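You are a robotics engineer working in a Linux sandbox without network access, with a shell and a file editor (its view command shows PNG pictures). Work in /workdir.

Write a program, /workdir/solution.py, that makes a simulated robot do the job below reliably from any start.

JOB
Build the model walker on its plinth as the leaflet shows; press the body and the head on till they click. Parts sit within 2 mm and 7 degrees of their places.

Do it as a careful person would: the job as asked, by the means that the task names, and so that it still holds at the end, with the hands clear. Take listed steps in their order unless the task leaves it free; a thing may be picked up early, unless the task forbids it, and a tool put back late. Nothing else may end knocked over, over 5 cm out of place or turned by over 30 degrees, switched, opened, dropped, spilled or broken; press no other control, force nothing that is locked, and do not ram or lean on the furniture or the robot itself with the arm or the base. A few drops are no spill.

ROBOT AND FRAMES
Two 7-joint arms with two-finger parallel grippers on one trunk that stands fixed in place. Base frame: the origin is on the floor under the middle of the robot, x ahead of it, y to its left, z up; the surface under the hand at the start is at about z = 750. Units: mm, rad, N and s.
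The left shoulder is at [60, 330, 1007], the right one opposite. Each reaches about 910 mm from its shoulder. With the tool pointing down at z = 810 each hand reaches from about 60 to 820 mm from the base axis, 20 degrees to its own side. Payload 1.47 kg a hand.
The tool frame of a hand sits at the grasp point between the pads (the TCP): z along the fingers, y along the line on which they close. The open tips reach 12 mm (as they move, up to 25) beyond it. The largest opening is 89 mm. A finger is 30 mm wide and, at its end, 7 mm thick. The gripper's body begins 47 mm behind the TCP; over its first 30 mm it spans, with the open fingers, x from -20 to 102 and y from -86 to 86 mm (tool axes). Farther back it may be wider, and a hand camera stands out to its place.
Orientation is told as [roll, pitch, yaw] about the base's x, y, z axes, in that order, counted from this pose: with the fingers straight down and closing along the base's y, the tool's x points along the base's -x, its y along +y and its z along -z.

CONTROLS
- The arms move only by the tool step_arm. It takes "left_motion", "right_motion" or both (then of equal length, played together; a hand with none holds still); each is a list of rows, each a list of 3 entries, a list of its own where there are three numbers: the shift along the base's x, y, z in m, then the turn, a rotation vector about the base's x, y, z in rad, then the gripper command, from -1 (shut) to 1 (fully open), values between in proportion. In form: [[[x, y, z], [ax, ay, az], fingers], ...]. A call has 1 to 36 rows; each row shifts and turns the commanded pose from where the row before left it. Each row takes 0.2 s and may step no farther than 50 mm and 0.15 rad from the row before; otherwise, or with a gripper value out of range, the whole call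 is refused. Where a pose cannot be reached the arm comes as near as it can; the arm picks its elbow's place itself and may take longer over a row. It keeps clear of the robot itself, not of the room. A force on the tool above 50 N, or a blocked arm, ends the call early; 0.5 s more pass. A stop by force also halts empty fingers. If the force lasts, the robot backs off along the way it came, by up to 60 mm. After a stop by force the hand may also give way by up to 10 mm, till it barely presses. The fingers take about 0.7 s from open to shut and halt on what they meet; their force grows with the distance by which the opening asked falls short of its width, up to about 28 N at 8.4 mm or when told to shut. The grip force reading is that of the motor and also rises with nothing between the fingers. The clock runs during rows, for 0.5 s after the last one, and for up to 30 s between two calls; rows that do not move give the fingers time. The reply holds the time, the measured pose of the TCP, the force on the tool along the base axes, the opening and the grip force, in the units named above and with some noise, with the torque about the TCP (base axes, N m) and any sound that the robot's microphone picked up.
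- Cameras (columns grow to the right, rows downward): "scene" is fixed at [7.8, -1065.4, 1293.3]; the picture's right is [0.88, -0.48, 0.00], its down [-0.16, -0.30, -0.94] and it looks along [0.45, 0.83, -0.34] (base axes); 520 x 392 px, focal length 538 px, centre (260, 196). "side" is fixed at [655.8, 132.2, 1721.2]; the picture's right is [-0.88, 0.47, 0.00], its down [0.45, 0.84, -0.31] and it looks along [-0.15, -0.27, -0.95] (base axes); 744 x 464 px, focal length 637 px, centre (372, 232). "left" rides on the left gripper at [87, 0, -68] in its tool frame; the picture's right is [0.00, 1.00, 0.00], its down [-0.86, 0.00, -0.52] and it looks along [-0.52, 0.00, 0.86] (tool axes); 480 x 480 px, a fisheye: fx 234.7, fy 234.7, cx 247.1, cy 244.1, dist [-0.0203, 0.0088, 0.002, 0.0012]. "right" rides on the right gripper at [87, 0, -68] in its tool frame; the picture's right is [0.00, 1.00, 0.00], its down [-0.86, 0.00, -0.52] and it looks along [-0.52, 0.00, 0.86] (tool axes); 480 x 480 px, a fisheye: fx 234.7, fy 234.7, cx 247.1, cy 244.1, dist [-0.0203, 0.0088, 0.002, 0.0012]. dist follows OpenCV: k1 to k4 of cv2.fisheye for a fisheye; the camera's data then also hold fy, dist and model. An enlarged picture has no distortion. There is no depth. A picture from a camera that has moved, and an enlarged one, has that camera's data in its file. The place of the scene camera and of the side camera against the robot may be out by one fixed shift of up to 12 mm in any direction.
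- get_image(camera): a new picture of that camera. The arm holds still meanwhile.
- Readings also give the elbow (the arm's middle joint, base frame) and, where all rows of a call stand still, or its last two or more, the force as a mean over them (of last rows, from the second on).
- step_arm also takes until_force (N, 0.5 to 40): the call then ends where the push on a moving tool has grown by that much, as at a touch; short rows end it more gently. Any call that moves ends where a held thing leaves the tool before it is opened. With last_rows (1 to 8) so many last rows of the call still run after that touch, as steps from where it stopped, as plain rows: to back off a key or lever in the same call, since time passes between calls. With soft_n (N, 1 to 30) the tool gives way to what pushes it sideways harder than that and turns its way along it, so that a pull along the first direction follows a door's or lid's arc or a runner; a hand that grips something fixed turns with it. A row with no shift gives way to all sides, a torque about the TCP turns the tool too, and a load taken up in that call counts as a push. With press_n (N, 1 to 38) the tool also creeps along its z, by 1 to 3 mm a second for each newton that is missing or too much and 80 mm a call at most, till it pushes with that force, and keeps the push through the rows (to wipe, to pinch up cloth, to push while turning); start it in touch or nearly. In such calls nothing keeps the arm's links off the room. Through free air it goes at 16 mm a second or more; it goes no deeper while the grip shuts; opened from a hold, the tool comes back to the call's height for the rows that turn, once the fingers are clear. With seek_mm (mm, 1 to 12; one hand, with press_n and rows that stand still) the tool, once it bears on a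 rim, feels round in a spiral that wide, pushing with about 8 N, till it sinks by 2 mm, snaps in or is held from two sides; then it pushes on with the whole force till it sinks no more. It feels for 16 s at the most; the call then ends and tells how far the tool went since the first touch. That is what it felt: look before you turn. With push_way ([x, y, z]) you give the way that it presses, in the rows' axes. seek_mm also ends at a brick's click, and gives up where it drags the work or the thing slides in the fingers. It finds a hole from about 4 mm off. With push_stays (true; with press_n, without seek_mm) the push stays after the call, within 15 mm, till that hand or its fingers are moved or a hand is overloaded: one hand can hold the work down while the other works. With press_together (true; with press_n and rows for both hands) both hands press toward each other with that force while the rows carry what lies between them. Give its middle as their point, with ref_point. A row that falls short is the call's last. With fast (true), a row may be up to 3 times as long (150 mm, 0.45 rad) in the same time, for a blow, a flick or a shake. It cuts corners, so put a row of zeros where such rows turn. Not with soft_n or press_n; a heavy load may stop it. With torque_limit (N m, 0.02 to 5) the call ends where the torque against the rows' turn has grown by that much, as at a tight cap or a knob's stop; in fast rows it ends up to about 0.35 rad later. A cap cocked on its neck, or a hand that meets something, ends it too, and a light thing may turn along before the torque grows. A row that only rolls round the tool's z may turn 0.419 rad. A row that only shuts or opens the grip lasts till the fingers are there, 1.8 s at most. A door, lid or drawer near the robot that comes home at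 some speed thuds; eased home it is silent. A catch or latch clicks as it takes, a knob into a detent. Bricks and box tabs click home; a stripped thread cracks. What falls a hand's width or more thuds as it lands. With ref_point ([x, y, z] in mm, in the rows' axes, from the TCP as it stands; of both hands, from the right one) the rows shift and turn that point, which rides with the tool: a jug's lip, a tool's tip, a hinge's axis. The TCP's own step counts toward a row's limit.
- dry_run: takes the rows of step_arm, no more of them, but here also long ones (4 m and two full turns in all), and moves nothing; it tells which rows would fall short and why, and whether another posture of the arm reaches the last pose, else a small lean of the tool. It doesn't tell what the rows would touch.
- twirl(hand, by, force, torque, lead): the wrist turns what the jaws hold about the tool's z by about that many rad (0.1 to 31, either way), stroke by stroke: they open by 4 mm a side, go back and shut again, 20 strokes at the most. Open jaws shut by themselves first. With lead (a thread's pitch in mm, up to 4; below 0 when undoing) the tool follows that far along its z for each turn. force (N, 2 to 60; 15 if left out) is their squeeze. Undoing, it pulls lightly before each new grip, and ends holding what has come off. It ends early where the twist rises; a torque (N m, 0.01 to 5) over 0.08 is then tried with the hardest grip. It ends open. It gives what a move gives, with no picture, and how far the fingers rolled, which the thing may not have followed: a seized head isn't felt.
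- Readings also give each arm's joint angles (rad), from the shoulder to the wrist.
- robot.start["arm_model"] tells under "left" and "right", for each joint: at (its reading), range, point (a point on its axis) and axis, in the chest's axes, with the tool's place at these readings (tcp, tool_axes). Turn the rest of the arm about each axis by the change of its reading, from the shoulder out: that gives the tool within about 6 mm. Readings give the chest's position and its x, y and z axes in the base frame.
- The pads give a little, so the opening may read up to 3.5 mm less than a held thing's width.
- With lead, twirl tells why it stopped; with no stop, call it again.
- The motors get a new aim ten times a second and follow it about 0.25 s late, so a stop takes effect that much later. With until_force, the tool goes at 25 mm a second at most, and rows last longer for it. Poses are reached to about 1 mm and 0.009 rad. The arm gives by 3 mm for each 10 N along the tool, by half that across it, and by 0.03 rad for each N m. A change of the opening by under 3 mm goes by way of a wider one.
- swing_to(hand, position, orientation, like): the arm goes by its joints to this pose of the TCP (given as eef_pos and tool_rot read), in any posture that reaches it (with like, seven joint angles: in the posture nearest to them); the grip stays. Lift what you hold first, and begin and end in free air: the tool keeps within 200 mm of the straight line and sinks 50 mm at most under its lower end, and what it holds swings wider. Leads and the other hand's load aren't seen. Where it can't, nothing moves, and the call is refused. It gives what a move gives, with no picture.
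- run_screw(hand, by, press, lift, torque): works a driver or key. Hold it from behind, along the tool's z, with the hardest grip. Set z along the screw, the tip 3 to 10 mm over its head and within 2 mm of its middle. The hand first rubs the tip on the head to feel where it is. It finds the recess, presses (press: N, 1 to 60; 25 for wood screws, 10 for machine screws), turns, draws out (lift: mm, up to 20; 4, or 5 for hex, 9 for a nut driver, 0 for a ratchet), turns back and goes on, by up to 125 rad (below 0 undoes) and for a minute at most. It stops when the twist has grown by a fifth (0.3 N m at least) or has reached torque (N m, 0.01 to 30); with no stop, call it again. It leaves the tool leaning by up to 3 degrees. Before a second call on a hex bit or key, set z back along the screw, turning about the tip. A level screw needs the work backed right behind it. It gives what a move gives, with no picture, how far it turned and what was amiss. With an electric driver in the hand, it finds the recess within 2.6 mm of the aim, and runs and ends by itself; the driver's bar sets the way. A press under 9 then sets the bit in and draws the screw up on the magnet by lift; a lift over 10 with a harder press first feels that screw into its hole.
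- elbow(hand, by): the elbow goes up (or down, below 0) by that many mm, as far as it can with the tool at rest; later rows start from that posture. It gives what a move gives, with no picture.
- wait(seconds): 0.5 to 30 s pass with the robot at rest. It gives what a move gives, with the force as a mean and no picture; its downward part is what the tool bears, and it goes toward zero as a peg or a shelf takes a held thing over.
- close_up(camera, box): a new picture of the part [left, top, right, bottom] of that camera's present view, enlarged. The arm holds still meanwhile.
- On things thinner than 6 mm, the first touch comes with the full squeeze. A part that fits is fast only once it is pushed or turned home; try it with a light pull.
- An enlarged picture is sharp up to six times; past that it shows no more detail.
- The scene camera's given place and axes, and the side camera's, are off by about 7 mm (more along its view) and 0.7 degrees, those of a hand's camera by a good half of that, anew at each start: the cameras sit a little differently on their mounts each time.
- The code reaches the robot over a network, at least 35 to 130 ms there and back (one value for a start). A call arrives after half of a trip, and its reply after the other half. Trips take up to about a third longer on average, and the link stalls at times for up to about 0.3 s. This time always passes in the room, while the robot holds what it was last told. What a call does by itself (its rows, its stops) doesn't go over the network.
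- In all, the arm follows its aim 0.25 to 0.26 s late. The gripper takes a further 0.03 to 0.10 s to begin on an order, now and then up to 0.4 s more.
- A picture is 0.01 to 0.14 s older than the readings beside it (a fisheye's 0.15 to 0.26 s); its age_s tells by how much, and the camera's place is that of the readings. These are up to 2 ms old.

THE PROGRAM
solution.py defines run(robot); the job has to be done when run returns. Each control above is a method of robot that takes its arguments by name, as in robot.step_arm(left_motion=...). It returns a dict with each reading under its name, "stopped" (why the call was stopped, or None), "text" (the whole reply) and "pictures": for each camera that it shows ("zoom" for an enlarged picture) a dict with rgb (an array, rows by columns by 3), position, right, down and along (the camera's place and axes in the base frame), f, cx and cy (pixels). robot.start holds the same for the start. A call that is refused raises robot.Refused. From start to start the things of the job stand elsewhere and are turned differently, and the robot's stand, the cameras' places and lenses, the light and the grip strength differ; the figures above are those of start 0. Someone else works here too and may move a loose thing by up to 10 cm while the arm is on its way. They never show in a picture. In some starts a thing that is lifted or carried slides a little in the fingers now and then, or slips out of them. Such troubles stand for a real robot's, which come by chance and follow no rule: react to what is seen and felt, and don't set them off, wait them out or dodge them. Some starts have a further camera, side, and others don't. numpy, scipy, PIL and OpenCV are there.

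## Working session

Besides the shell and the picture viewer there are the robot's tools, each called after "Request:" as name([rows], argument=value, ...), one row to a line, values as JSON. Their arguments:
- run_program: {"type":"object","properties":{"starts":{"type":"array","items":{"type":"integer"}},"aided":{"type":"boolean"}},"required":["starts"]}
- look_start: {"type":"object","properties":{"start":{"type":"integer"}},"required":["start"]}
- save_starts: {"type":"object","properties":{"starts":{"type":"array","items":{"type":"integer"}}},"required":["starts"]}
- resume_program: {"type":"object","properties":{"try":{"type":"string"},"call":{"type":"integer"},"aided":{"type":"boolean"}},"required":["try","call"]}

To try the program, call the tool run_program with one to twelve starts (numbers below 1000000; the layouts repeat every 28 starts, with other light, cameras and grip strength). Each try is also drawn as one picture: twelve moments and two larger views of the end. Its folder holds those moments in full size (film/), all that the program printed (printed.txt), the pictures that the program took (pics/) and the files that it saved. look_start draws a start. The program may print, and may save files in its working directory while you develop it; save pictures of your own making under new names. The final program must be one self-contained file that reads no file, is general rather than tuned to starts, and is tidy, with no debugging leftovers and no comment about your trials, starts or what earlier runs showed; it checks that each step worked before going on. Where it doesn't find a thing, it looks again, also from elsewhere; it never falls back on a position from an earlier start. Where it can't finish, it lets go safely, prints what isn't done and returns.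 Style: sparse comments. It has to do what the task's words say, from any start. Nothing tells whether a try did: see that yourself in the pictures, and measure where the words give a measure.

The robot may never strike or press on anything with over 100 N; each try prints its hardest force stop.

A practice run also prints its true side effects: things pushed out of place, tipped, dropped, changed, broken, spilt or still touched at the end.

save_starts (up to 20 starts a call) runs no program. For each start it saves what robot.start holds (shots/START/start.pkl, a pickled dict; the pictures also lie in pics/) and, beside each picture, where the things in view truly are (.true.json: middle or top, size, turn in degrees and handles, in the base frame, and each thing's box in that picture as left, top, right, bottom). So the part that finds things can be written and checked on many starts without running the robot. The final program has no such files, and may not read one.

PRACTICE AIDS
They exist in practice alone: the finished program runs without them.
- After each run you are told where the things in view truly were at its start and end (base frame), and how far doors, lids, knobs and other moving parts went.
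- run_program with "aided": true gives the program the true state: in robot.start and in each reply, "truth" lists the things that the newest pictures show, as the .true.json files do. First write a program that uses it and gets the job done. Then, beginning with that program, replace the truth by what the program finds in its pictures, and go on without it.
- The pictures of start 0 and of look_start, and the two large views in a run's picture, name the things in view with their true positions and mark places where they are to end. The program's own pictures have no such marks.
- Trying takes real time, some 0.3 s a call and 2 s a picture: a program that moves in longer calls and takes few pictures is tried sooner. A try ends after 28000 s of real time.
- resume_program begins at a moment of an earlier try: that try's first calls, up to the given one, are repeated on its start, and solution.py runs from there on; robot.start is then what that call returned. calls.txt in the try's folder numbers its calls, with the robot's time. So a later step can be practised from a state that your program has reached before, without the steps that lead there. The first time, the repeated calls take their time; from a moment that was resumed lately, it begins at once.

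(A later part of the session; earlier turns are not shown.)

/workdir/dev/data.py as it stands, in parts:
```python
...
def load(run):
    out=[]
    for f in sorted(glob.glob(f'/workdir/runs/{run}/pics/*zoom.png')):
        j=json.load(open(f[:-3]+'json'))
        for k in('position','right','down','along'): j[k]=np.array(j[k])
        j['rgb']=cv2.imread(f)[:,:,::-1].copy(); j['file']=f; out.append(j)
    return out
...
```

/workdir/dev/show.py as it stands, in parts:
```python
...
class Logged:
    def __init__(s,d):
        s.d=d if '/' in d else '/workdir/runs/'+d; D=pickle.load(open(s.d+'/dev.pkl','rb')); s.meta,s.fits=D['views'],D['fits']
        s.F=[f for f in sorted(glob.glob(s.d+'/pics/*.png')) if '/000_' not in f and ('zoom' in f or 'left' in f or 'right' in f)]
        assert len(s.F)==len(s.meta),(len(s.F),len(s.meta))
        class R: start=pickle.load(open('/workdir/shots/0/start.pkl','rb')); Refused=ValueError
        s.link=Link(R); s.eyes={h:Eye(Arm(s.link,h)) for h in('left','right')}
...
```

Request:
run_program(starts=[34,35,29,30], aided=true)

```text
start 34: the program ran to its end; ended at 1295 s after 894 calls; force stops 0; side effects: none; picture: runs/019_start34/film.png
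truly, at the start (base frame, mm): display plinth middle [501.0, -91.0, 775.0], turned -92.0 degrees; walker leg middle [595.0, 56.0, 792.0], turned 6.0 degrees; walker leg middle [420.0, -328.0, 783.0], turned 52.0 degrees; walker hip block middle [672.0, -158.0, 774.0], turned 120.0 degrees; engine pack middle [630.0, 4.0, 782.0], turned -1.0 degrees; claw arm middle [690.0, 65.0, 784.0], turned -46.0 degrees; drill arm middle [580.0, -259.0, 784.0], turned -119.0 degrees; walker body middle [673.0, -84.0, 785.0], turned 106.0 degrees; walker head middle [582.0, -354.0, 769.0], turned -90.0 degrees; cream project board middle [588.0, -119.0, 754.0], turned -92.0 degrees
truly, at the end (base frame, mm): display plinth middle [501.0, -92.0, 775.0], turned -92.0 degrees; walker leg middle [495.0, -106.0, 810.0], turned -92.0 degrees; walker leg middle [496.0, -76.0, 810.0], turned -92.0 degrees; walker hip block middle [499.0, -91.0, 850.0], turned -92.0 degrees; engine pack middle [530.0, -92.0, 885.0], turned -92.0 degrees; claw arm middle [404.0, 65.0, 775.0], turned -92.0 degrees; drill arm middle [580.0, -259.0, 784.0], turned -119.0 degrees; walker body middle [502.0, -91.0, 882.0], turned -92.0 degrees; walker head middle [582.0, -354.0, 769.0], turned -90.0 degrees
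Taking stock, as the plinth is not where it was.
Taking stock, as the plinth is not where it was.
Taking stock, as the hip has left the fingers.
Taking stock, as the hip is not where it was.
Taking stock, as the body is not where it was.
Taking stock, as the body is not where it was.
Taking stock, as the body is not where it was.
Taking stock, as the body is not where it was.
Taking stock, as the engine has left the fingers.
Taking stock, as the body is not where it was.
Taking stock, as the body is not where it was.
Taking stock, as the body is not where it was.
Taking stock, as the claw has left the fingers.
Taking stock, as the swing was stopped: stopped (left hand): the held thing left the tool; the commanded pose is now the measured one.
Taking stock, as the body is not where it was.
Taking stock, as the claw is not seen in the fingers.
Taking stock, as the claw is not seen in the fingers.
Taking stock, as the claw is not seen in the fingers.
Taking stock, as the claw is not seen in the fingers.
Taking stock, as the claw is not seen in the fingers.
Taking stock, as the claw is not seen in the fingers.
Taking stock, as the claw is not seen in the fingers.
Taking stock, as the claw is not seen in the fingers.
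Not done: claw, drill, head.

start 35: the program ran to its end; ended at 1357 s after 988 calls; force stops 0; side effects: none; picture: runs/019_start35/film.png
truly, at the start (base frame, mm): display plinth middle [663.0, -45.0, 775.0], turned 154.0 degrees; walker leg middle [667.0, 80.0, 792.0], turned -90.0 degrees; walker leg middle [549.0, -300.0, 792.0], turned 89.0 degrees; walker hip block middle [650.0, -366.0, 774.0], turned 90.0 degrees; engine pack middle [701.0, -204.0, 782.0], turned -15.0 degrees; claw arm middle [511.0, -29.0, 784.0], turned 44.0 degrees; drill arm middle [430.0, -390.0, 775.0], turned 57.0 degrees; walker body middle [499.0, -203.0, 785.0], turned -7.0 degrees; walker head middle [645.0, -244.0, 769.0], turned -4.0 degrees; cream project board middle [620.0, -151.0, 754.0], turned -92.0 degrees
truly, at the end (base frame, mm): display plinth middle [417.0, 56.0, 766.0], turned 154.0 degrees; walker leg middle [433.0, 54.0, 801.0], turned 154.0 degrees; walker leg middle [406.0, 68.0, 801.0], turned 154.0 degrees; walker hip block middle [418.0, 59.0, 841.0], turned 154.0 degrees; engine pack middle [404.0, 30.0, 876.0], turned 154.0 degrees; claw arm middle [488.0, 31.0, 773.0], turned -26.0 degrees; drill arm middle [430.0, -390.0, 775.0], turned 57.0 degrees; walker body middle [416.0, 56.0, 873.0], turned 154.0 degrees; walker head middle [645.0, -244.0, 769.0], turned -4.0 degrees
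Taking stock, as the plinth has left the fingers.
Taking stock, as the body has left the fingers.
Taking stock, as the hip is not where it was.
Taking stock, as the hip is not where it was.
Taking stock, as the body is not where it was.
Taking stock, as the hip is not where it was.
Taking stock, as the body is not where it was.
Taking stock, as the body is not where it was.
Taking stock, as the body is not where it was.
Taking stock, as the body is not where it was.
Taking stock, as the body is not where it was.
Taking stock, as the body is not where it was.
Taking stock, as the body is not where it was.
Taking stock, as the claw is not seen in the fingers.
Taking stock, as the body is not where it was.
Taking stock, as the claw is not seen in the fingers.
Taking stock, as the claw is not seen on the model.
Taking stock, as the plinth is not to be seen.
Taking stock, as the plinth is not to be seen.
Taking stock, as the plinth is not to be seen.
Taking stock, as the plinth is not to be seen.
Taking stock, as the plinth is not to be seen.
Taking stock, as the plinth is not to be seen.
Taking stock, as the plinth is not to be seen.
Taking stock, as the plinth is not to be seen.
Taking stock, as the plinth is not to be seen.
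Taking stock, as the plinth is not to be seen.
Not done: drill, head.

start 29: the program ran to its end; ended at 742 s after 559 calls; force stops 0; side effects: none; picture: runs/019_start29/film.png
truly, at the start (base frame, mm): display plinth middle [543.0, -106.0, 775.0], turned -162.0 degrees; walker leg middle [557.0, 180.0, 792.0], turned -1.0 degrees; walker leg middle [731.0, -211.0, 792.0], turned 160.0 degrees; walker hip block middle [590.0, -288.0, 772.0], turned -135.0 degrees; engine pack middle [564.0, 2.0, 782.0], turned -44.0 degrees; claw arm middle [739.0, -63.0, 784.0], turned -106.0 degrees; drill arm middle [492.0, 80.0, 761.0], turned 5.0 degrees; walker body middle [738.0, 224.0, 780.0], turned -7.0 degrees; walker head middle [648.0, 292.0, 760.0], turned -178.0 degrees; cream project board middle [648.0, -43.0, 754.0], turned -95.0 degrees
truly, at the end (base frame, mm): display plinth middle [379.0, -16.0, 766.0], turned -162.0 degrees; walker leg middle [364.0, -16.0, 801.0], turned -162.0 degrees; walker leg middle [392.0, -6.0, 801.0], turned -162.0 degrees; walker hip block middle [379.0, -14.0, 841.0], turned -162.0 degrees; engine pack middle [560.0, -41.0, 782.0], turned -162.0 degrees; claw arm middle [739.0, -63.0, 784.0], turned -106.0 degrees; drill arm middle [492.0, 80.0, 761.0], turned 5.0 degrees; walker body middle [380.0, -17.0, 873.0], turned -162.0 degrees; walker head middle [648.0, 292.0, 760.0], turned -178.0 degrees
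Taking stock, as the plinth is not seen in the fingers.
Taking stock, as the body is not where it was.
Taking stock, as the body is not where it was.
Taking stock, as the body is not where it was.
Taking stock, as the body is not where it was.
Taking stock, as the body is not where it was.
Taking stock, as the body is not where it was.
Taking stock, as the body is not where it was.
Taking stock, as the body is not where it was.
Taking stock, as the body is not where it was.
Taking stock, as the body is not where it was.
Taking stock, as the body is not where it was.
Not done: engine, claw, drill, head.

start 30: the program ran to its end; ended at 868 s after 568 calls; force stops 0; side effects: none; picture: runs/019_start30/film.png
truly, at the start (base frame, mm): display plinth middle [577.0, 76.0, 775.0], turned 73.0 degrees; walker leg middle [455.0, 32.0, 792.0], turned -9.0 degrees; walker leg middle [496.0, 178.0, 792.0], turned 82.0 degrees; walker hip block middle [474.0, -162.0, 774.0], turned 144.0 degrees; engine pack middle [706.0, 133.0, 782.0], turned -83.0 degrees; claw arm middle [747.0, -18.0, 761.0], turned -1.0 degrees; drill arm middle [674.0, -113.0, 784.0], turned 68.0 degrees; walker body middle [650.0, -286.0, 775.0], turned 21.0 degrees; walker head middle [436.0, -101.0, 762.0], turned -13.0 degrees; cream project board middle [585.0, -18.0, 754.0], turned -88.0 degrees
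truly, at the end (base frame, mm): display plinth middle [559.0, 80.0, 775.0], turned 72.0 degrees; walker leg middle [560.0, 64.0, 810.0], turned 72.0 degrees; walker leg middle [569.0, 93.0, 810.0], turned 72.0 degrees; walker hip block middle [562.0, 79.0, 850.0], turned 72.0 degrees; engine pack middle [532.0, 89.0, 885.0], turned 72.0 degrees; claw arm middle [417.0, 92.0, 775.0], turned 72.0 degrees; drill arm middle [674.0, -113.0, 784.0], turned 68.0 degrees; walker body middle [559.0, 80.0, 882.0], turned 72.0 degrees; walker head middle [436.0, -101.0, 762.0], turned -13.0 degrees
Taking stock, as the plinth is not seen in the fingers.
Taking stock, as the claw is not seen in the fingers.
Taking stock, as the claw is not seen in the fingers.
Taking stock, as the claw is not seen in the fingers.
Taking stock, as the claw is not seen in the fingers.
Taking stock, as the claw is not seen in the fingers.
Taking stock, as the claw is not seen in the fingers.
Taking stock, as the claw is not seen in the fingers.
Taking stock, as the claw is not seen in the fingers.
Taking stock, as the claw is not seen in the fingers.
Taking stock, as the claw is not seen in the fingers.
Taking stock, as the claw is not seen in the fingers.
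Not done: claw, drill, head.
```

```bash
cd /workdir; for s in 34 35 29 30; do echo == $s; grep -B1 -E "TROUBLE the (body|hip|plinth|claw) is not" runs/019_start$s/log.txt | grep -E "#" | cut -c1-150 | head -12; done
```

```text
== 34
  191 c109    #33 track plinth [502 -91 774] ag 25/91 DOUBT moved 0.8/0.1 err [0.5 0.2 -1.5] yaw 0.0 tilt 0.1/0 v [57] 0.1s
  240 c145    #41 track plinth [501 -91 774] ag 31/92 DOUBT moved 0.5/0.2 err [0.4 0.4 -1.2] yaw 0.1 tilt 0.1/0 v [67] 0.1s
  405 c267      #73 track hip [499 -92 848] ag 21/65 DOUBT moved 0.8/0.3 err [0.1 -0.5 -2.0] yaw 0.4 tilt 0.4/0 v [99] 0.1s
  438 c292    #84 track body [502 -90 880] ag -24/70 DOUBT moved 0.8/0.2 err [-0.1 1.0 -1.9] yaw 0.4 tilt 0.1/0 v [108] 0.1s
  484 c326    #95 track body [502 -90 880] ag 0/73 DOUBT moved 0.6/0.2 err [-0.2 0.8 -1.9] yaw 0.4 tilt 0.2/0 v [118] 0.2s
  529 c361    #106 track body [502 -90 880] ag 8/80 DOUBT moved 1.8/0.2 err [-0.1 0.8 -1.8] yaw 0.4 tilt 0.3/0 v [128] 0.2s
  575 c396    #117 track body [502 -90 880] ag -2/74 DOUBT moved 0.8/0.2 err [-0.3 0.9 -1.9] yaw 0.4 tilt 0.2/0 v [138] 0.2s
  654 c447    #133 track body [502 -90 880] ag -11/75 DOUBT moved 0.3/0.1 err [-0.1 0.9 -1.8] yaw 0.4 tilt 0.2/0 v [153] 0.2s
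  700 c484    #144 track body [502 -90 880] ag 8/76 DOUBT moved 0.3/0.2 err [-0.1 1.1 -1.9] yaw 0.4 tilt 0.1/0 v [163] 0.2s
  775 c536    #166 track body [502 -90 880] ag -6/71 DOUBT moved 1.1/0.2 err [-0.4 1.0 -2.3] yaw 0.4 tilt 0.3/0 v [188] 0.2s
  934 c642    #199 track body [503 -92 881] ag 30/65 DOUBT moved 0.1/0.1 err [0.9 -0.9 -1.1] yaw 0.1 tilt 0.6/0 v [219] 0.1s
  975 c670    #209 recog claw [492 -43 955] ag 45/61 DOUBT riv [] err [1.3 0.3 -1.1] yaw 0.6 tilt 0.9/1 v [226] 0.8s
== 35
  338 c220    #56 track hip [418 59 840] ag 22/68 DOUBT moved 1.5/0.9 err [0.3 0.8 -1.3] yaw -0.8 tilt 4.3/0 v [75] 0.1s
  386 c255    #66 track hip [418 59 840] ag 34/68 DOUBT moved 1.1/0.5 err [0.4 1.1 -1.2] yaw -1.0 tilt 3.8/0 v [85] 0.1s
  424 c281      #75 recog none v [94, 93] 0.2s
  453 c302    #84 track hip [418 58 841] ag 22/55 DOUBT moved 1.1/4.0 err [0.2 0.5 -0.2] yaw -0.9 tilt 3.8/0 v [103] 0.1s
  542 c365    #101 track body [417 57 872] ag 5/75 DOUBT moved 0.5/0.1 err [0.5 1.6 -1.0] yaw 0.2 tilt 0.2/0 v [120] 0.2s
  586 c400    #112 track body [417 57 872] ag -5/74 DOUBT moved 0.5/0.1 err [0.6 1.7 -1.1] yaw 0.2 tilt 0.2/0 v [130] 0.1s
  625 c429    #121 track body [417 56 872] ag 10/82 DOUBT moved 1.8/0.3 err [0.7 1.3 -1.2] yaw 0.2 tilt 0.1/0 v [138] 0.1s
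  669 c464    #132 track body [417 57 872] ag 0/75 DOUBT moved 0.2/0.0 err [0.6 1.5 -0.9] yaw 0.2 tilt 0.5/0 v [148] 0.2s
  742 c508    #151 track body [417 57 872] ag 3/73 DOUBT moved 0.1/0.1 err [0.6 1.5 -1.0] yaw 0.2 tilt 0.1/0 v [166] 0.1s
  844 c579      #173 track body [414 57 874] ag 30/65 DOUBT moved 1.9/1.2 err [-0.7 1.8 0.6] yaw 0.1 tilt 0.8/1 v [187] 0.1s
  904 c623      #187 track body [414 57 873] ag 38/85 DOUBT moved 2.1/0.6 err [-0.9 -0.1 -0.6] yaw 0.4 tilt 0.4/0 v [199] 0.2s
  946 c651    #197 recog claw [464 46 947] ag 58/60 DOUBT riv [] err [0.6 -0.6 0.9] yaw 1.4 tilt 0.4/1 v [206] 0.7s
== 29
  112 c57     #14 recog plinth [440 -64 815] ag 59/90 DOUBT riv [] err [0.6 -0.0 -0.5] yaw 0.1 tilt 0.3/0 v [33] 0.9s
  305 c204    #54 track body [380 -15 872] ag -9/68 DOUBT moved 0.3/0.2 err [0.1 2.2 -0.7] yaw 0.1 tilt 0.2/0 v [73] 0.2s
  350 c238    #65 track body [380 -16 872] ag 2/77 DOUBT moved 0.2/0.1 err [-0.0 1.0 -0.9] yaw 0.0 tilt 0.4/0 v [83] 0.2s
  393 c273    #76 track body [380 -16 872] ag 0/78 DOUBT moved 0.2/0.1 err [-0.2 1.2 -0.9] yaw 0.1 tilt 0.2/0 v [93] 0.1s
  433 c307    #87 track body [380 -16 872] ag 0/78 DOUBT moved 0.3/0.2 err [-0.0 0.9 -0.9] yaw 0.0 tilt 0.3/0 v [103] 0.2s
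  472 c339    #98 track body [380 -18 857] ag 19/35 DOUBT moved 15.0/1.2 err [0.3 -0.6 -15.6] yaw -0.2 tilt 1.2/0 v [113] 0.2s
  514 c374    #109 track body [380 -16 872] ag 5/79 DOUBT moved 0.6/0.1 err [0.0 1.1 -1.0] yaw 0.1 tilt 0.4/0 v [123] 0.2s
  556 c409    #120 track body [380 -16 872] ag -1/78 DOUBT moved 0.3/0.2 err [0.2 1.1 -0.6] yaw 0.0 tilt 0.3/0 v [133] 0.1s
  597 c443    #131 track body [380 -16 872] ag -2/79 DOUBT moved 0.3/0.1 err [-0.1 1.1 -0.8] yaw 0.0 tilt 0.2/0 v [143] 0.1s
  639 c478    #142 track body [380 -16 872] ag -1/75 DOUBT moved 0.2/0.1 err [0.1 1.3 -0.9] yaw -0.0 tilt 0.2/0 v [153] 0.1s
  684 c513    #153 track body [380 -16 872] ag 4/78 DOUBT moved 0.4/0.3 err [-0.0 1.1 -0.9] yaw 0.0 tilt 0.4/0 v [163] 0.1s
  725 c548    #164 track body [380 -16 872] ag 6/79 DOUBT moved 0.4/0.1 err [0.1 1.1 -1.0] yaw 0.0 tilt 0.3/0 v [173] 0.2s
== 30
  112 c56     #14 recog plinth [567 6 818] ag -34/15 DOUBT riv [] err [-5.4 -14.1 -8.3] yaw -7.3 tilt 1.2/0 v [33] 0.5s
  112 c57     #16 recog plinth [571 20 826] ag 52/71 DOUBT riv [] err [-0.8 -0.0 -0.2] yaw -0.7 tilt 0.3/0 v [34] 0.7s
  407 c259    #64 recog claw [555 31 953] ag 53/62 DOUBT riv [] err [-0.7 0.2 0.2] yaw 0.3 tilt 0.3/1 v [81] 0.7s
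  410 c262    #66 recog claw [556 31 953] ag 55/63 DOUBT riv [] err [-0.4 0.4 -0.5] yaw 0.3 tilt 0.3/1 v [82] 0.7s
  451 c289    #75 recog claw [557 33 955] ag 53/59 DOUBT riv [] err [-1.3 -0.7 0.7] yaw 1.2 tilt 0.5/0 v [88] 0.8s
  454 c292    #77 recog claw [557 33 954] ag 53/60 DOUBT riv [] err [-1.3 -0.5 0.5] yaw 1.1 tilt 0.5/0 v [89] 0.6s
  500 c323    #88 recog claw [557 31 872] ag 57/68 DOUBT riv [] err [-0.8 -0.6 -0.0] yaw 0.4 tilt 0.9/2 v [97] 0.8s
  505 c326    #90 recog claw [556 31 955] ag 54/64 DOUBT riv [] err [-0.4 -0.3 0.2] yaw 0.2 tilt 1.0/2 v [98] 0.7s
  545 c353    #99 recog claw [557 32 956] ag 55/64 DOUBT riv [] err [-1.1 -0.3 0.2] yaw 0.8 tilt 0.6/0 v [104] 0.7s
  548 c356    #101 recog claw [557 31 956] ag 57/64 DOUBT riv [] err [-0.5 -0.8 0.5] yaw 1.0 tilt 0.4/0 v [105] 0.7s
  586 c382    #110 recog claw [555 31 953] ag 51/71 DOUBT riv [] err [-1.2 1.2 0.0] yaw 0.5 tilt 1.2/0 v [111] 0.8s
  589 c385    #112 recog claw [555 31 955] ag 54/72 DOUBT riv [] err [-0.9 1.1 0.3] yaw 0.2 tilt 0.6/0 v [112] 0.9s
```

```bash
cd /workdir; python dev/show.py 019_start34 33 73 84 199 209 && cp /tmp/v.png /tmp/a.png; python dev/show.py 019_start35 56 101 173 197 84 && cp /tmp/v.png /tmp/b.png; python dev/show.py 019_start30 13 14 16 64 88 ; python -c "
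import cv2,numpy as np
cv2.imwrite('/tmp/v.png',np.vstack([cv2.imread(f) for f in ('/tmp/a.png','/tmp/b.png','/tmp/v.png')]))"
```

```text
(no output)
```

View /tmp/v.png

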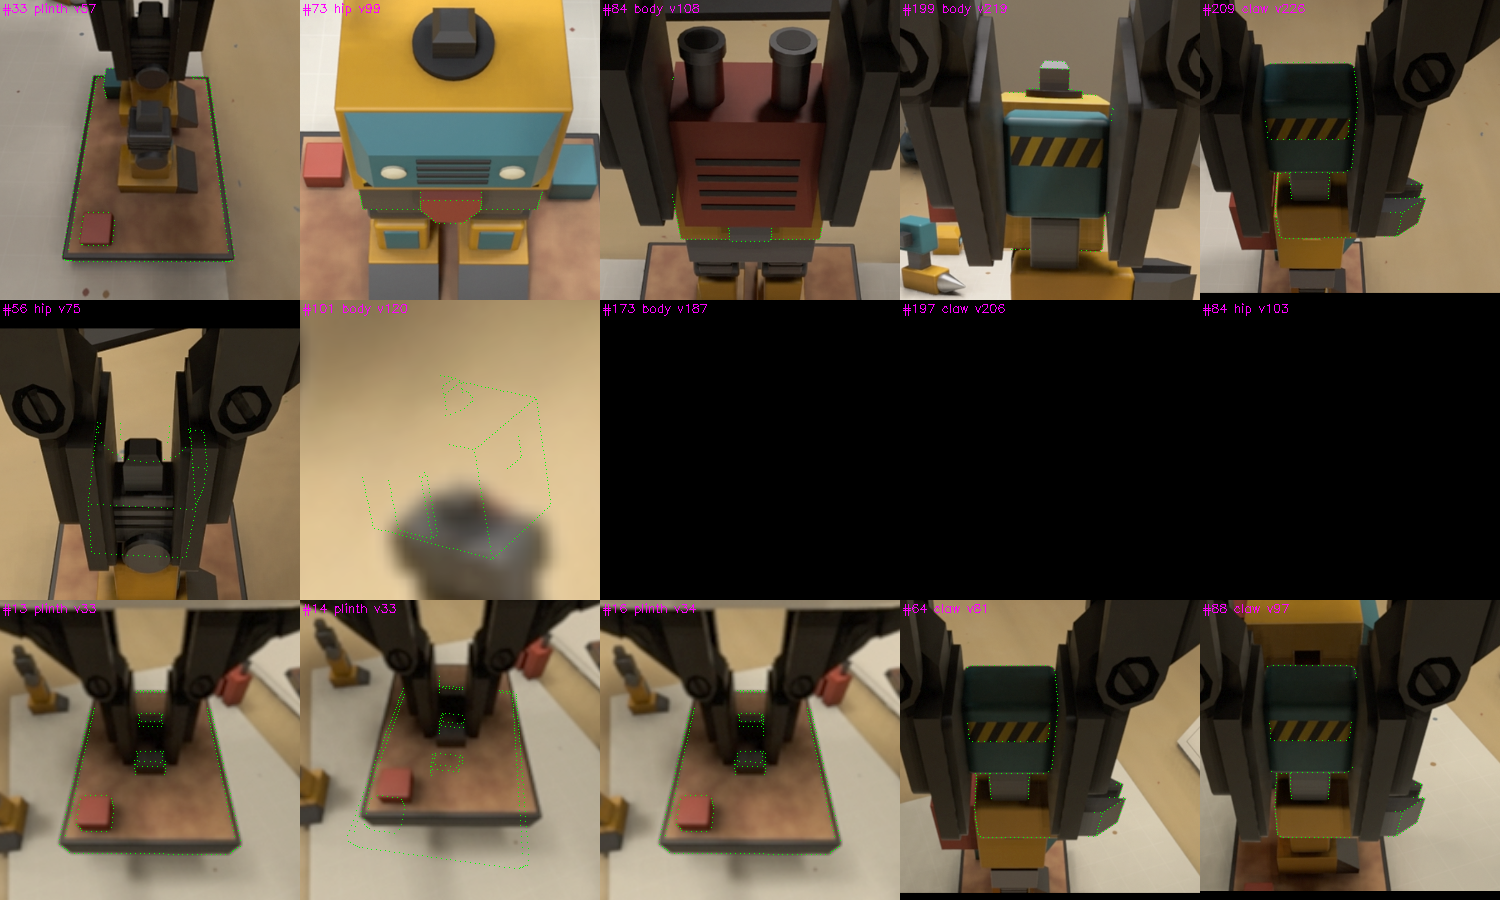

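```bash
cd /workdir; sed -i "s|sorted(glob.glob(s.d+'/pics/\*.png'))|sorted(glob.glob(s.d+'/pics/*.png'),key=lambda f:int(os.path.basename(f).split('_')[0]))|" dev/show.py; for s in 34 35 29 30; do echo == $s; grep -E -A1 "attach|push_home" runs/019_start$s/log.txt | grep -E "attach|push_home" | awk '{$1="";$2="";printf "%s;",$0}' | cut -c1-900; echo;  grep -E "^ *[0-9]+ c[0-9]+ +=> (True|False) \[" runs/019_start$s/log.txt | awk '{$1="";$2="";printf "%s;",$0}'; echo; done; ls runs/019_start35/pics | wc -l
```

```text
== 34
  attach 1 leg;  push_home [0.5 0.1 14.2];  attach 2 leg;  attach 2 leg;  attach 2 leg;  push_home [-0.2 -0.3 14.3];  attach 3 hip;  attach 3 hip;  push_home [-0.7 -0.4 13.6];  attach 4 body;  push_home [-0.2 0.2 13.9];  attach 5 engine;  attach 5 engine;  attach 5 engine;  attach 5 engine;  attach 5 engine;  attach 5 engine;  attach 5 engine;  attach 5 engine;  push_home [-0.1 -0.3 32.0];  attach 6 claw;  attach 6 claw;  attach 6 claw;  attach 6 claw;  attach 6 claw;  push_home [-15.5 -0.2 0.2];  attach 6 claw;  attach 6 claw;  attach 6 claw;  attach 6 claw;  attach 6 claw;

  => True [0.7 -0.0 -0.8];  => True [0.2 -0.3 -0.6];  => True [0.4 0.7 -0.4];  => True [-0.0 0.2 -0.0];  => True [0.2 0.3 0.4];
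== 35
  attach 1 leg;  push_home [0.1 -0.1 14.2];  attach 2 leg;  push_home [-0.0 0.3 14.3];  attach 3 hip;  push_home [-0.1 -0.6 13.6];  attach 4 body;  attach 4 body;  attach 4 body;  attach 4 body;  attach 4 body;  attach 4 body;  push_home [-0.1 0.1 14.1];  attach 5 engine;  attach 5 engine;  attach 5 engine;  attach 5 engine;  attach 5 engine;  attach 5 engine;  push_home [-0.2 0.3 31.6];  attach 6 claw;  push_home [-14.9 -0.0 0.1];  attach 6 claw;  push_home [-15.1 -0.6 0.1];  attach 6 claw;  attach 6 claw;  push_home [-15.2 0.1 0.2];  attach 6 claw;  attach 6 claw;  push_home [-14.5 -0.4 0.1];  push_home [-15.3 -0.3 0.1];

  => True [0.3 0.0 -1.0];  => True [0.5 -0.0 -0.8];  => True [0.1 -0.7 0.4];  => True [-1.0 -0.4 -0.2];  => True [-0.4 0.3 0.3];  => False [-1.7 -0.2 -0.0];  => True [-0.1 -0.1 0.7];
== 29
  attach 1 leg;  push_home [-0.0 -0.5 13.8];  push_home [-0.0 0.4 13.9];  attach 2 leg;  push_home [-0.2 -0.1 14.2];  attach 3 hip;  push_home [0.2 0.9 12.4];  attach 4 body;  push_home [0.1 -0.1 14.1];  attach 5 engine;  attach 5 engine;  attach 5 engine;  attach 5 engine;  attach 5 engine;  attach 5 engine;  attach 5 engine;  attach 5 engine;  attach 5 engine;  attach 5 engine;  attach 5 engine;

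  => False [0.4 -0.5 7.3];  => True [0.4 -0.1 -0.5];  => True [-0.5 0.1 -0.7];  => True [-0.2 0.5 1.2];  => True [-0.6 -0.4 1.1];
== 30
  attach 1 leg;  push_home [0.1 0.0 14.0];  attach 2 leg;  push_home [0.4 0.1 14.5];  attach 3 hip;  push_home [0.1 0.0 13.4];  attach 4 body;  push_home [0.2 -0.1 14.4];  attach 5 engine;  push_home [-0.1 0.0 32.3];  attach 6 claw;  attach 6 claw;  attach 6 claw;  attach 6 claw;  attach 6 claw;  attach 6 claw;  attach 6 claw;  attach 6 claw;  attach 6 claw;  attach 6 claw;  attach 6 claw;

  => True [0.0 0.8 -0.7];  => True [0.1 0.1 -0.8];  => True [-0.2 -0.5 0.8];  => True [0.4 -0.4 0.3];  => True [0.3 -1.2 0.6];
796
```

```bash
cd /workdir; grep -n -A62 "attach 6" runs/019_start35/log.txt | tail -120 | cut -c1-170 | tail -75
```

```text
502- 1047 c724    step [0.0 0.0 -75.7] uf 5 -> [450.3 -117.7 796.1] F [-1.1 0.0 0.3] op 23.6 stopped in row 14 (right hand): the force on the tool change 
503- 1048 c725    step [0.6 0.8 -26.1] uf 5 -> [450.7 -116.9 796.1] F [0.1 -0.5 0.2] op 23.6 stopped in row 2 (right hand): the force on the tool changed 
504- 1052 c728  survey 
505- 1058 c735    review 
506- 1058 c735      #225 track plinth [416 57 766] ag 66/89  moved 0.2/0.0 err [-0.8 1.3 0.2] yaw -0.3 tilt 0.1/0 v [229, 230] 0.3s
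507- 1058 c735      #226 track leg [432 55 801] ag 79/75  moved 0.6/0.4 err [-1.1 0.6 0.4] yaw 0.1 tilt 0.0/0 v [229, 230] 0.2s
508- 1058 c735      #227 track leg [405 68 802] ag 81/76  moved 0.5/0.8 err [-1.1 -0.1 0.7] yaw 0.4 tilt 0.4/0 v [229, 230] 0.2s
509- 1058 c735      #228 track hip [417 58 842] ag 39/68 DOUBT moved 0.3/1.2 err [-1.2 -0.7 0.7] yaw 0.7 tilt 0.6/0 v [229, 230] 0.2s
510- 1058 c735      #229 track body [415 56 873] ag 79/79  moved 0.6/0.7 err [-0.6 -0.2 -0.2] yaw 0.4 tilt 0.1/0 v [229, 230] 0.2s
511- 1058 c735      #230 track engine [404 30 876] ag 55/75 DOUBT moved 0.6/2.3 err [-0.4 0.4 0.4] yaw 0.1 tilt 2.3/2 v [229, 230] 0.2s
512- 1058 c735      => True 1:[-0.2 0.4 -0.5] 0.4 deg 2:[-0.1 0.5 -0.2] 0.8 deg 3:[0.0 0.0 0.0] 0.0 deg 4:[0.3 0.3 -0.5] 0.7 deg 5:[0.0 0.0 0.0] 0.0 deg
513- 1058 c735    => missing [] built [0, 1, 2, 3, 4, 5]
514: 1058 c735  attach 6 claw
515- 1058 c735    grasp right claw w24.0 slant 0 tip [-12 -0 22] flaw 0.68
516- 1067 c739      #231 track claw [441 -98 775] ag 82/77  moved 0.6/0.5 err [-0.7 0.5 0.2] yaw 0.7 tilt 0.2/0 v [231] 0.1s
517- 1071 c741      step [-0.4 -0.4 -35.2] uf 5 -> [450.9 -118.3 797.1] F [-0.2 0.0 -0.6] op 33.5  
518- 1072 c742      => True op 23.9
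519- 1077 c746    #232 track claw [462 48 937] ag 79/72  moved 7.9/2.1 err [0.1 -0.4 0.3] yaw 0.3 tilt 1.8/2 v [232] 0.2s
520- 1077 c747    #233 track body [416 55 874] ag 59/88 DOUBT moved 1.3/0.3 err [0.2 -0.5 0.7] yaw 0.3 tilt 0.4/0 v [233] 0.1s
521- 1081 c750    #234 track claw [462 49 862] ag 78/75  moved 0.9/0.6 err [-0.1 -0.4 0.2] yaw 1.2 tilt 0.4/0 v [234] 0.1s
522- 1081 c751    #235 track body [415 56 873] ag 77/87  moved 0.5/0.3 err [-0.9 0.2 -0.3] yaw 0.3 tilt 0.4/0 v [235] 0.1s
523- 1086 c755    push_home [-14.5 -0.4 0.1]
524- 1089 c756      step [-14.6 7.1 0.1] uf 5 -> [458.0 37.1 891.3] F [0.9 -0.5 0.4] op 23.9  
525- 1090 c758      #236 track claw [447 56 863] ag 80/77  moved 0.4/0.3 err [-0.4 -0.2 0.1] yaw 1.0 tilt 0.3/1 v [236] 0.1s
526- 1090 c759      #237 track body [414 57 873] ag 60/85  moved 1.5/0.2 err [-1.2 -0.3 0.3] yaw 0.1 tilt 0.5/0 v [237] 0.1s
527- 1090 c759      => False [-1.7 -0.2 -0.0]
528- 1090 c759    withdraw 
529- 1093 c761    #238 track claw [458 50 862] ag 79/77  moved 0.4/0.3 err [0.2 -0.3 0.2] yaw 0.7 tilt 0.4/1 v [238] 0.1s
530- 1093 c762    #239 track body [415 56 873] ag 76/87  moved 1.3/0.2 err [-1.2 0.3 -0.4] yaw 0.3 tilt 0.5/0 v [239] 0.1s
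531- 1098 c766    push_home [-15.3 -0.3 0.1]
532- 1101 c767      step [-15.6 7.5 0.2] uf 5 -> [456.4 37.5 891.2] F [2.2 -1.4 1.3] op 23.9  
533- 1102 c769      #240 track claw [446 56 863] ag 82/77  moved 0.6/0.6 err [0.4 -0.9 0.2] yaw 1.1 tilt 0.8/1 v [240] 0.1s
534- 1102 c770      #241 track body [414 57 873] ag 59/86 DOUBT moved 1.8/0.4 err [-0.5 0.3 -0.6] yaw 0.1 tilt 0.7/0 v [241] 0.1s
535- 1102 c770      => True [-0.1 -0.1 0.7]
536- 1108 c773    check_seat 
537- 1108 c774      #242 track body [416 56 873] ag 91/90  moved 1.1/0.5 err [-0.2 -0.3 -0.2] yaw 0.1 tilt 0.1/0 v [242] 0.1s
538- 1108 c775      #243 track claw [442 46 866] ag -17/13 DOUBT moved 11.2/13.4 err [-45.7 15.1 93.4] yaw 169.4 tilt 7.0/117 v [243] 0.2s
539- 1108 c775      TROUBLE the claw is not seen on the model
540- 1108 c775  survey 
541- 1115 c782    review 
542- 1115 c782      #244 track plinth [416 57 766] ag 47/73 DOUBT moved 0.1/0.0 err [-0.8 1.2 0.2] yaw -0.3 tilt 0.0/0 v [246, 247] 0.3s
543- 1115 c782      => False 1:[-0.2 0.4 -0.5] 0.4 deg 2:[-0.1 0.5 -0.2] 0.8 deg 3:[0.0 0.0 0.0] 0.0 deg 4:[-0.0 0.2 -0.5] 0.4 deg 5:[0.2 0.1 -0.0] 0.3 deg 6:[1.2 -0.3 0.
544- 1115 c784    #245 recog plinth123456 [416 57 825] ag 45/62 DOUBT riv []  v [248, 249] 2.7s
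545- 1115 c784    #246 recog plinth12345 [416 57 825] ag 63/71  riv []  v [248, 249] 2.1s
546- 1115 c784    review 
547- 1115 c784      #247 track plinth [416 57 766] ag 45/73 DOUBT moved 0.5/0.2 err [-0.7 1.2 0.2] yaw -0.3 tilt 0.1/0 v [248, 249] 0.3s
548- 1115 c784      => False 1:[0.0 0.0 0.0] 0.0 deg 2:[0.0 0.0 0.0] 0.0 deg 3:[0.0 0.0 0.0] 0.0 deg 4:[-0.0 0.0 -0.0] 0.0 deg 5:[-0.0 -0.0 -0.0] 0.0 deg 6:[-0.0 -0.0 0.0
549- 1126 c790    review 
550- 1126 c790      #248 track plinth [416 57 766] ag 56/73 DOUBT moved 0.4/0.2 err [-0.5 1.3 -0.3] yaw -0.3 tilt 0.2/0 v [252, 253] 0.3s
551- 1126 c790      => False 1:[0.0 0.0 0.0] 0.0 deg 2:[0.0 0.0 0.0] 0.0 deg 3:[0.0 0.0 0.0] 0.0 deg 4:[-0.0 0.0 -0.0] 0.0 deg 5:[-0.0 -0.0 -0.0] 0.0 deg 6:[-0.0 -0.0 0.0
552- 1126 c792    #249 recog plinth123456 [417 57 824] ag 53/65 DOUBT riv []  v [254, 255] 1.9s
553- 1126 c792    #250 recog plinth12345 [417 57 824] ag 66/71  riv []  v [254, 255] 1.8s
554- 1126 c792    review 
555- 1126 c792      #251 track plinth [417 57 766] ag 53/73 DOUBT moved 0.6/0.2 err [-0.5 1.3 -0.4] yaw -0.2 tilt 0.2/0 v [254, 255] 0.3s
556- 1126 c792      => False 1:[0.0 0.0 0.0] 0.0 deg 2:[0.0 0.0 0.0] 0.0 deg 3:[-0.0 0.0 0.0] 0.0 deg 4:[0.0 0.0 0.0] 0.0 deg 5:[-0.0 -0.0 -0.0] 0.0 deg 6:[-0.0 -0.0 -0.0
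557- 1138 c798    review 
558- 1138 c798      #252 track plinth [416 57 766] ag 38/74 DOUBT moved 1.5/0.2 err [-0.8 1.1 0.4] yaw -0.3 tilt 0.1/0 v [258, 259] 0.3s
559- 1138 c798      => False 1:[0.0 0.0 0.0] 0.0 deg 2:[0.0 0.0 0.0] 0.0 deg 3:[-0.0 0.0 0.0] 0.0 deg 4:[0.0 0.0 0.0] 0.0 deg 5:[-0.0 -0.0 -0.0] 0.0 deg 6:[-0.0 -0.0 -0.0
560- 1138 c798    TROUBLE the plinth is not to be seen
561- 1138 c798  survey 
562- 1143 c804    review 
563- 1143 c804      #253 track plinth [416 57 766] ag 45/73 DOUBT moved 1.6/0.2 err [-0.7 1.2 0.5] yaw -0.3 tilt 0.1/0 v [262, 263] 0.3s
564- 1143 c804      => False 1:[0.0 0.0 0.0] 0.0 deg 2:[0.0 0.0 0.0] 0.0 deg 3:[-0.0 0.0 0.0] 0.0 deg 4:[0.0 0.0 0.0] 0.0 deg 5:[-0.0 -0.0 -0.0] 0.0 deg 6:[-0.0 -0.0 -0.0
565- 1143 c806    #254 recog plinth123456 [416 57 825] ag 45/62 DOUBT riv []  v [264, 265] 1.7s
566- 1143 c806    #255 recog plinth12345 [416 57 825] ag 64/71  riv []  v [264, 265] 1.5s
567- 1143 c806    review 
568- 1143 c806      #256 track plinth [416 57 766] ag 46/71 DOUBT moved 0.6/0.2 err [-0.8 1.2 -0.0] yaw -0.3 tilt 0.1/0 v [264, 265] 0.3s
569- 1143 c806      => False 1:[0.0 0.0 0.0] 0.0 deg 2:[0.0 0.0 0.0] 0.0 deg 3:[-0.0 -0.0 0.0] 0.0 deg 4:[0.0 0.0 -0.0] 0.0 deg 5:[0.0 -0.0 -0.0] 0.0 deg 6:[0.0 0.0 0.0] 
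570- 1153 c812    review 
571- 1153 c812      #257 track plinth [416 57 766] ag 57/73 DOUBT moved 0.2/0.3 err [-0.8 1.1 -0.5] yaw -0.3 tilt 0.2/0 v [268, 269] 0.3s
572- 1153 c812      => False 1:[0.0 0.0 0.0] 0.0 deg 2:[0.0 0.0 0.0] 0.0 deg 3:[-0.0 -0.0 0.0] 0.0 deg 4:[0.0 0.0 -0.0] 0.0 deg 5:[0.0 -0.0 -0.0] 0.0 deg 6:[0.0 0.0 0.0] 
573- 1153 c814    #258 recog plinth123456 [417 57 824] ag 54/65 DOUBT riv []  v [270, 271] 1.8s
574- 1153 c814    #259 recog plinth12345 [417 57 824] ag 67/71  riv []  v [270, 271] 1.8s
575- 1153 c814    review 
576- 1153 c814      #260 track plinth [416 57 766] ag 56/73 DOUBT moved 0.6/0.2 err [-0.6 1.2 -0.4] yaw -0.2 tilt 0.2/0 v [270, 271] 0.3s
```

```bash
cd /workdir; S=370 python dev/show.py 019_start35 234 235 236 237 240 241 242 243 v246 v247 56 101; sed -n 764,776p runs/019_start35/calls.txt; grep -A14 "push_home \[-14.9\|push_home \[-15.1\|push_home \[-15.2" runs/019_start35/log.txt | cut -c1-150 | grep -v "grasp\|survey\|put_away" | head -50
```

```text
764 1096.8 s step_arm
765 1098.0 s step_arm
766 1101.0 s step_arm
767 1102.4 s step_arm
768 1102.5 s close_up
769 1102.7 s close_up
770 1104.3 s step_arm
771 1106.1 s step_arm
772 1107.7 s step_arm
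773 1107.8 s close_up
774 1108.1 s close_up
775 1111.0 s swing_to
776 1112.9 s step_arm
  840 c575    push_home [-14.9 -0.0 0.1]
  843 c576      step [-15.1 7.2 -0.1] uf 5 -> [454.5 36.4 883.6] F [0.6 -0.3 -1.3] op 24.5  
  844 c578      #172 track claw [447 56 863] ag 63/73  moved 0.5/0.4 err [0.6 0.7 0.5] yaw 1.1 tilt 0.4/1 v [186] 0.1s
  844 c579      #173 track body [414 57 874] ag 30/65 DOUBT moved 1.9/1.2 err [-0.7 1.8 0.6] yaw 0.1 tilt 0.8/1 v [187] 0.1s
  844 c579      TROUBLE the body is not where it was
  844 c579    withdraw 
  850 c582    #174 track claw [462 49 946] ag 60/74  moved 1.0/0.7 err [0.6 0.9 0.9] yaw 1.3 tilt 0.5/1 v [188] 0.1s
  857 c585    step [0.0 0.0 -75.9] uf 5 -> [448.3 -116.1 796.4] F [0.7 -0.1 0.9] op 24.5 stopped in row 15 (left hand): the force on the tool changed 
  858 c586    step [-0.2 0.0 -26.7] uf 5 -> [448.1 -116.4 796.4] F [0.6 0.2 0.4] op 23.6 stopped in row 3 (left hand): the force on the tool changed  
  869 c597    review 
  869 c597      #175 track plinth [416 57 766] ag 67/88  moved 0.3/0.0 err [-0.7 1.5 0.1] yaw -0.3 tilt 0.0/0 v [191, 192] 0.3s
  869 c597      #176 track leg [432 55 801] ag 78/76  moved 0.6/0.3 err [-1.1 0.7 0.4] yaw 0.0 tilt 0.0/0 v [191, 192] 0.2s
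  869 c597      #177 track leg [405 68 802] ag 82/77  moved 0.4/0.7 err [-1.1 1.1 0.6] yaw 0.1 tilt 0.5/0 v [191, 192] 0.2s
--
  900 c619    push_home [-15.1 -0.6 0.1]
  902 c620      step [-15.5 7.5 0.1] uf 5 -> [454.9 38.5 884.9] F [0.3 -0.5 1.5] op 23.9  
  904 c622      #186 track claw [447 56 863] ag 67/68  moved 0.7/0.5 err [-0.1 -1.0 0.1] yaw 1.3 tilt 0.8/2 v [198] 0.1s
  904 c623      #187 track body [414 57 873] ag 38/85 DOUBT moved 2.1/0.6 err [-0.9 -0.1 -0.6] yaw 0.4 tilt 0.4/0 v [199] 0.2s
  904 c623      TROUBLE the body is not where it was
  904 c623    withdraw 
  910 c626    #188 track claw [461 51 945] ag 64/67  moved 0.2/0.5 err [-0.0 -0.4 -0.2] yaw 1.4 tilt 0.5/2 v [200] 0.1s
  916 c629    step [0.0 0.0 -75.5] uf 5 -> [449.4 -116.0 797.6] F [0.5 -0.6 0.4] op 23.9 stopped in row 14 (right hand): the force on the tool change 
  917 c630    step [0.9 -0.7 -26.5] uf 5 -> [450.7 -115.4 797.6] F [-0.1 0.3 0.5] op 23.9 stopped in row 3 (right hand): the force on the tool changed
  928 c640    review 
  928 c640      #189 track plinth [416 57 766] ag 66/89  moved 0.3/0.0 err [-0.7 1.3 0.3] yaw -0.3 tilt 0.0/0 v [203, 204] 0.2s
  928 c640      #190 track leg [432 55 801] ag 79/74  moved 0.5/0.6 err [-1.0 0.7 0.5] yaw 0.3 tilt 0.1/0 v [203, 204] 0.2s
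  928 c640      #191 track leg [405 68 802] ag 81/77  moved 0.5/0.7 err [-0.9 0.9 0.7] yaw 0.4 tilt 0.3/0 v [203, 204] 0.2s
--
  990 c686    push_home [-15.2 0.1 0.2]
  993 c687      step [-15.8 7.4 -0.0] uf 5 -> [457.2 37.6 883.9] F [0.4 -0.9 0.6] op 24.0  
  994 c689      #211 track claw [448 56 863] ag 70/71  moved 0.7/0.8 err [-0.4 -0.2 0.8] yaw 1.1 tilt 0.9/2 v [217] 0.1s
  994 c690      #212 track body [415 56 873] ag 39/79 DOUBT moved 1.1/0.3 err [-0.7 -0.6 0.3] yaw 0.6 tilt 0.2/0 v [218] 0.1s
  994 c690      TROUBLE the body is not where it was
  994 c690    withdraw 
 1000 c693    #213 track claw [461 49 941] ag 73/71  moved 4.0/2.2 err [0.2 -0.6 0.3] yaw 0.8 tilt 1.3/1 v [219] 0.2s
 1007 c696    step [0.0 0.0 -75.0] uf 5 -> [451.1 -116.7 800.4] F [0.0 0.7 0.2] op 24.0 stopped in row 14 (right hand): the force on the tool change 
 1008 c697    step [0.6 -0.9 -26.0] uf 5 -> [450.9 -117.0 800.4] F [0.3 -1.0 1.0] op 24.0 stopped in row 2 (right hand): the force on the tool changed
 1018 c707    review 
 1018 c707      #214 track plinth [416 57 766] ag 66/89  moved 0.2/0.0 err [-0.6 1.3 0.3] yaw -0.3 tilt 0.0/0 v [222, 223] 0.3s
 1018 c707      #215 track leg [432 55 801] ag 79/76  moved 0.6/0.5 err [-1.0 0.7 0.4] yaw 0.2 tilt 0.1/0 v [222, 223] 0.2s
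 1018 c707      #216 track leg [405 68 802] ag 81/76  moved 0.6/0.7 err [-0.9 -0.1 0.7] yaw 0.3 tilt 0.4/0 v [222, 223] 0.2s
```

View /tmp/v.png

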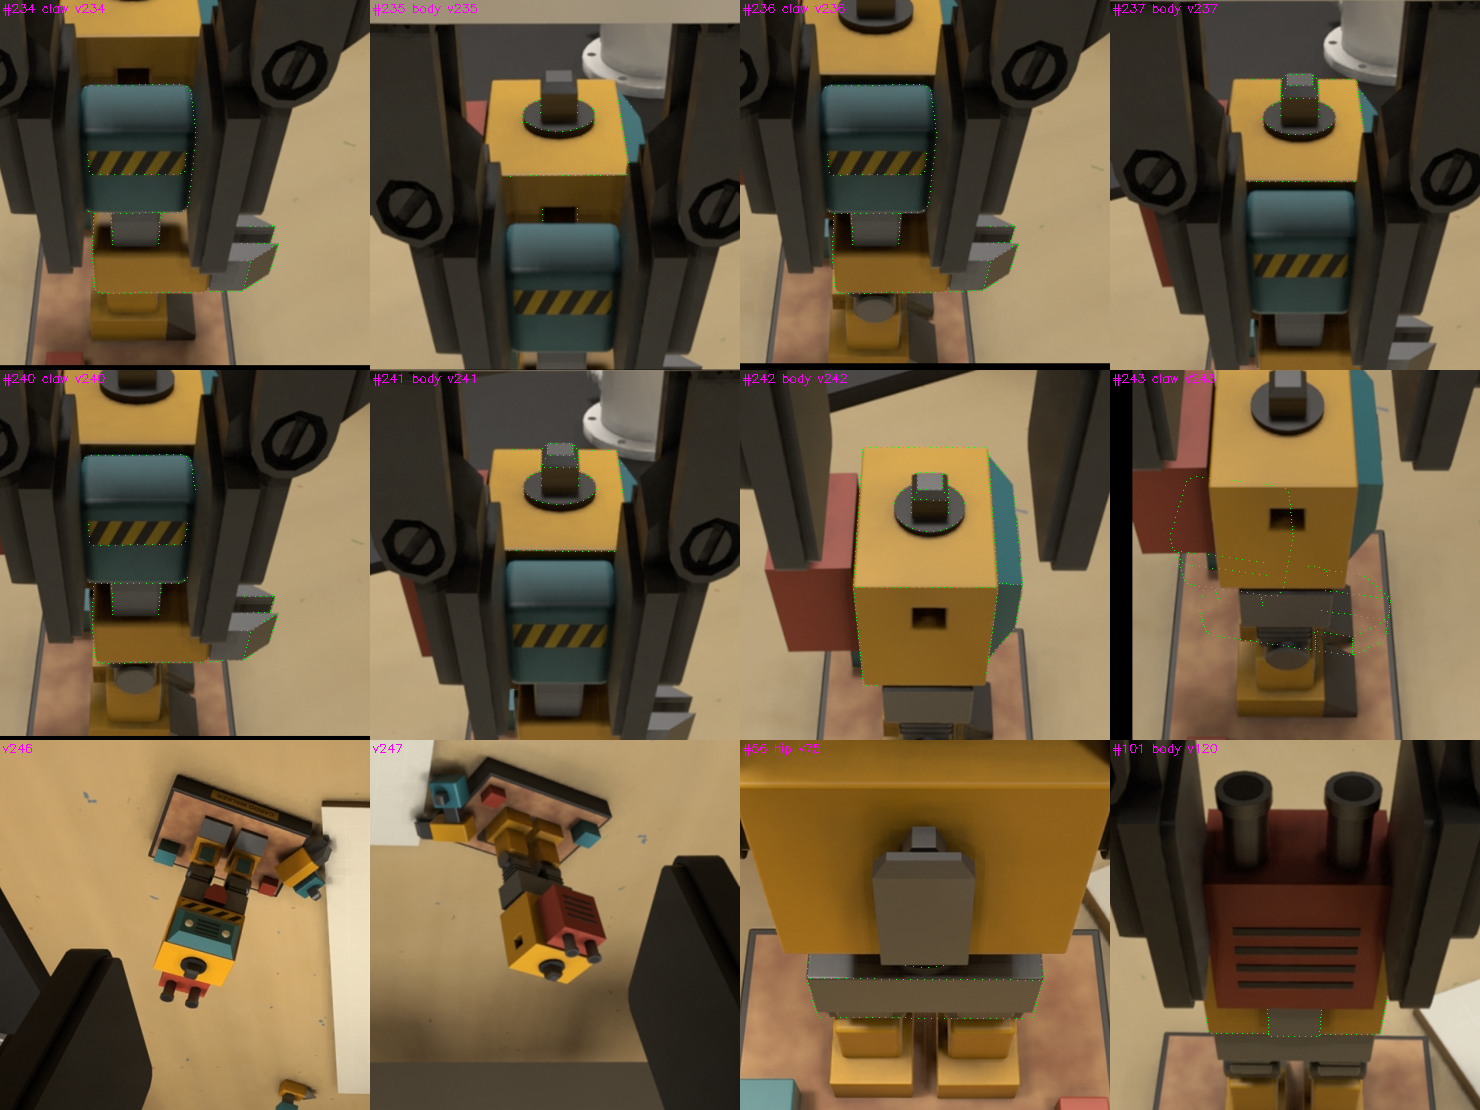

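```bash
cd /workdir; cat > solution.py <<'E'
import numpy as np, json, pickle
def run(robot):
    r=robot.start
    print([k for k in r if not k.startswith('left') and not k.startswith('right')])
    box=json.load(open('/workdir/dev/box.json'))
    def pic(tag):
        r=robot.close_up(camera='right',box=box)
        t=r['truth']; t=t if isinstance(t,list) else t['things']
        print(tag,r['t'],r['right_eef_pos'],r['right_wrist_force'],r['right_opening'],[(x['name'][-8:],x['centre'],x['yaw'],x['tilt']) for x in t if 'claw' in x['name'] or 'body' in x['name']])
    pic('held')
    f=2*33.9/89-1
    r=robot.step_arm(right_motion=[[[0,0,0],[0,0,0],f]]); print(r.get('heard'),r['stopped'])
    pic('open')
    for i in range(3):
        r=robot.step_arm(right_motion=[[[0,0,.006],[0,0,0],f]]*2); print(r.get('heard'),r['stopped'])
        pic('up')
E
echo '[150,150,340,340]' > dev/box.json; ls runs/019_start35/pics | sed -n '480,492p'
```

```text
691_zoom.png
692_zoom.json
692_zoom.png
697_zoom.json
697_zoom.png
704_zoom.json
704_zoom.png
707_zoom.json
707_zoom.png
718_left.json
718_left.png
719_right.json
719_right.png
```

Request:
resume_program(try="019_start35", call=769, aided=true)

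```text
start 35: the program crashed; ended at 1107 s after 1 calls; force stops 0; side effects: none; picture: runs/020_start35/film.png
truly, at the start (base frame, mm): display plinth middle [663.0, -45.0, 775.0], turned 154.0 degrees; walker leg middle [667.0, 80.0, 792.0], turned -90.0 degrees; walker leg middle [549.0, -300.0, 792.0], turned 89.0 degrees; walker hip block middle [650.0, -366.0, 774.0], turned 90.0 degrees; engine pack middle [701.0, -204.0, 782.0], turned -15.0 degrees; claw arm middle [511.0, -29.0, 784.0], turned 44.0 degrees; drill arm middle [430.0, -390.0, 775.0], turned 57.0 degrees; walker body middle [499.0, -203.0, 785.0], turned -7.0 degrees; walker head middle [645.0, -244.0, 769.0], turned -4.0 degrees; cream project board middle [620.0, -151.0, 754.0], turned -92.0 degrees
truly, at the end (base frame, mm): display plinth middle [417.0, 56.0, 766.0], turned 154.0 degrees; walker leg middle [433.0, 54.0, 801.0], turned 154.0 degrees; walker leg middle [406.0, 68.0, 801.0], turned 154.0 degrees; walker hip block middle [418.0, 58.0, 841.0], turned 153.0 degrees; engine pack middle [400.0, -21.0, 760.0], turned -63.0 degrees; claw arm middle [432.0, -848.0, 764.0], turned -98.0 degrees; drill arm middle [430.0, -390.0, 775.0], turned 57.0 degrees; walker body middle [535.0, -41.0, 782.0], turned 139.0 degrees; walker head middle [645.0, -244.0, 769.0], turned -4.0 degrees; cream project board middle [620.0, -151.0, 754.0], turned -92.0 degrees; leaflet middle [870.0, -150.0, 883.0], turned -90.0 degrees
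['stopped', 'text', 't', 'chest position', 'chest axes', '2.39 times; it has an f, cx and cy of its own', 'truth', 'pictures', 'arm_model']
Traceback (most recent call last):
  File "solution.py", line 10, in run
    pic('held')
    ~~~^^^^^^^^
  File "solution.py", line 9, in pic
    print(tag,r['t'],r['right_eef_pos'],r['right_wrist_force'],r['right_opening'],[(x['name'][-8:],x['centre'],x['yaw'],x['tilt']) for x in t if 'claw' in x['name'] or 'body' in x['name']])
              ~^^^^^
KeyError: 't'
```

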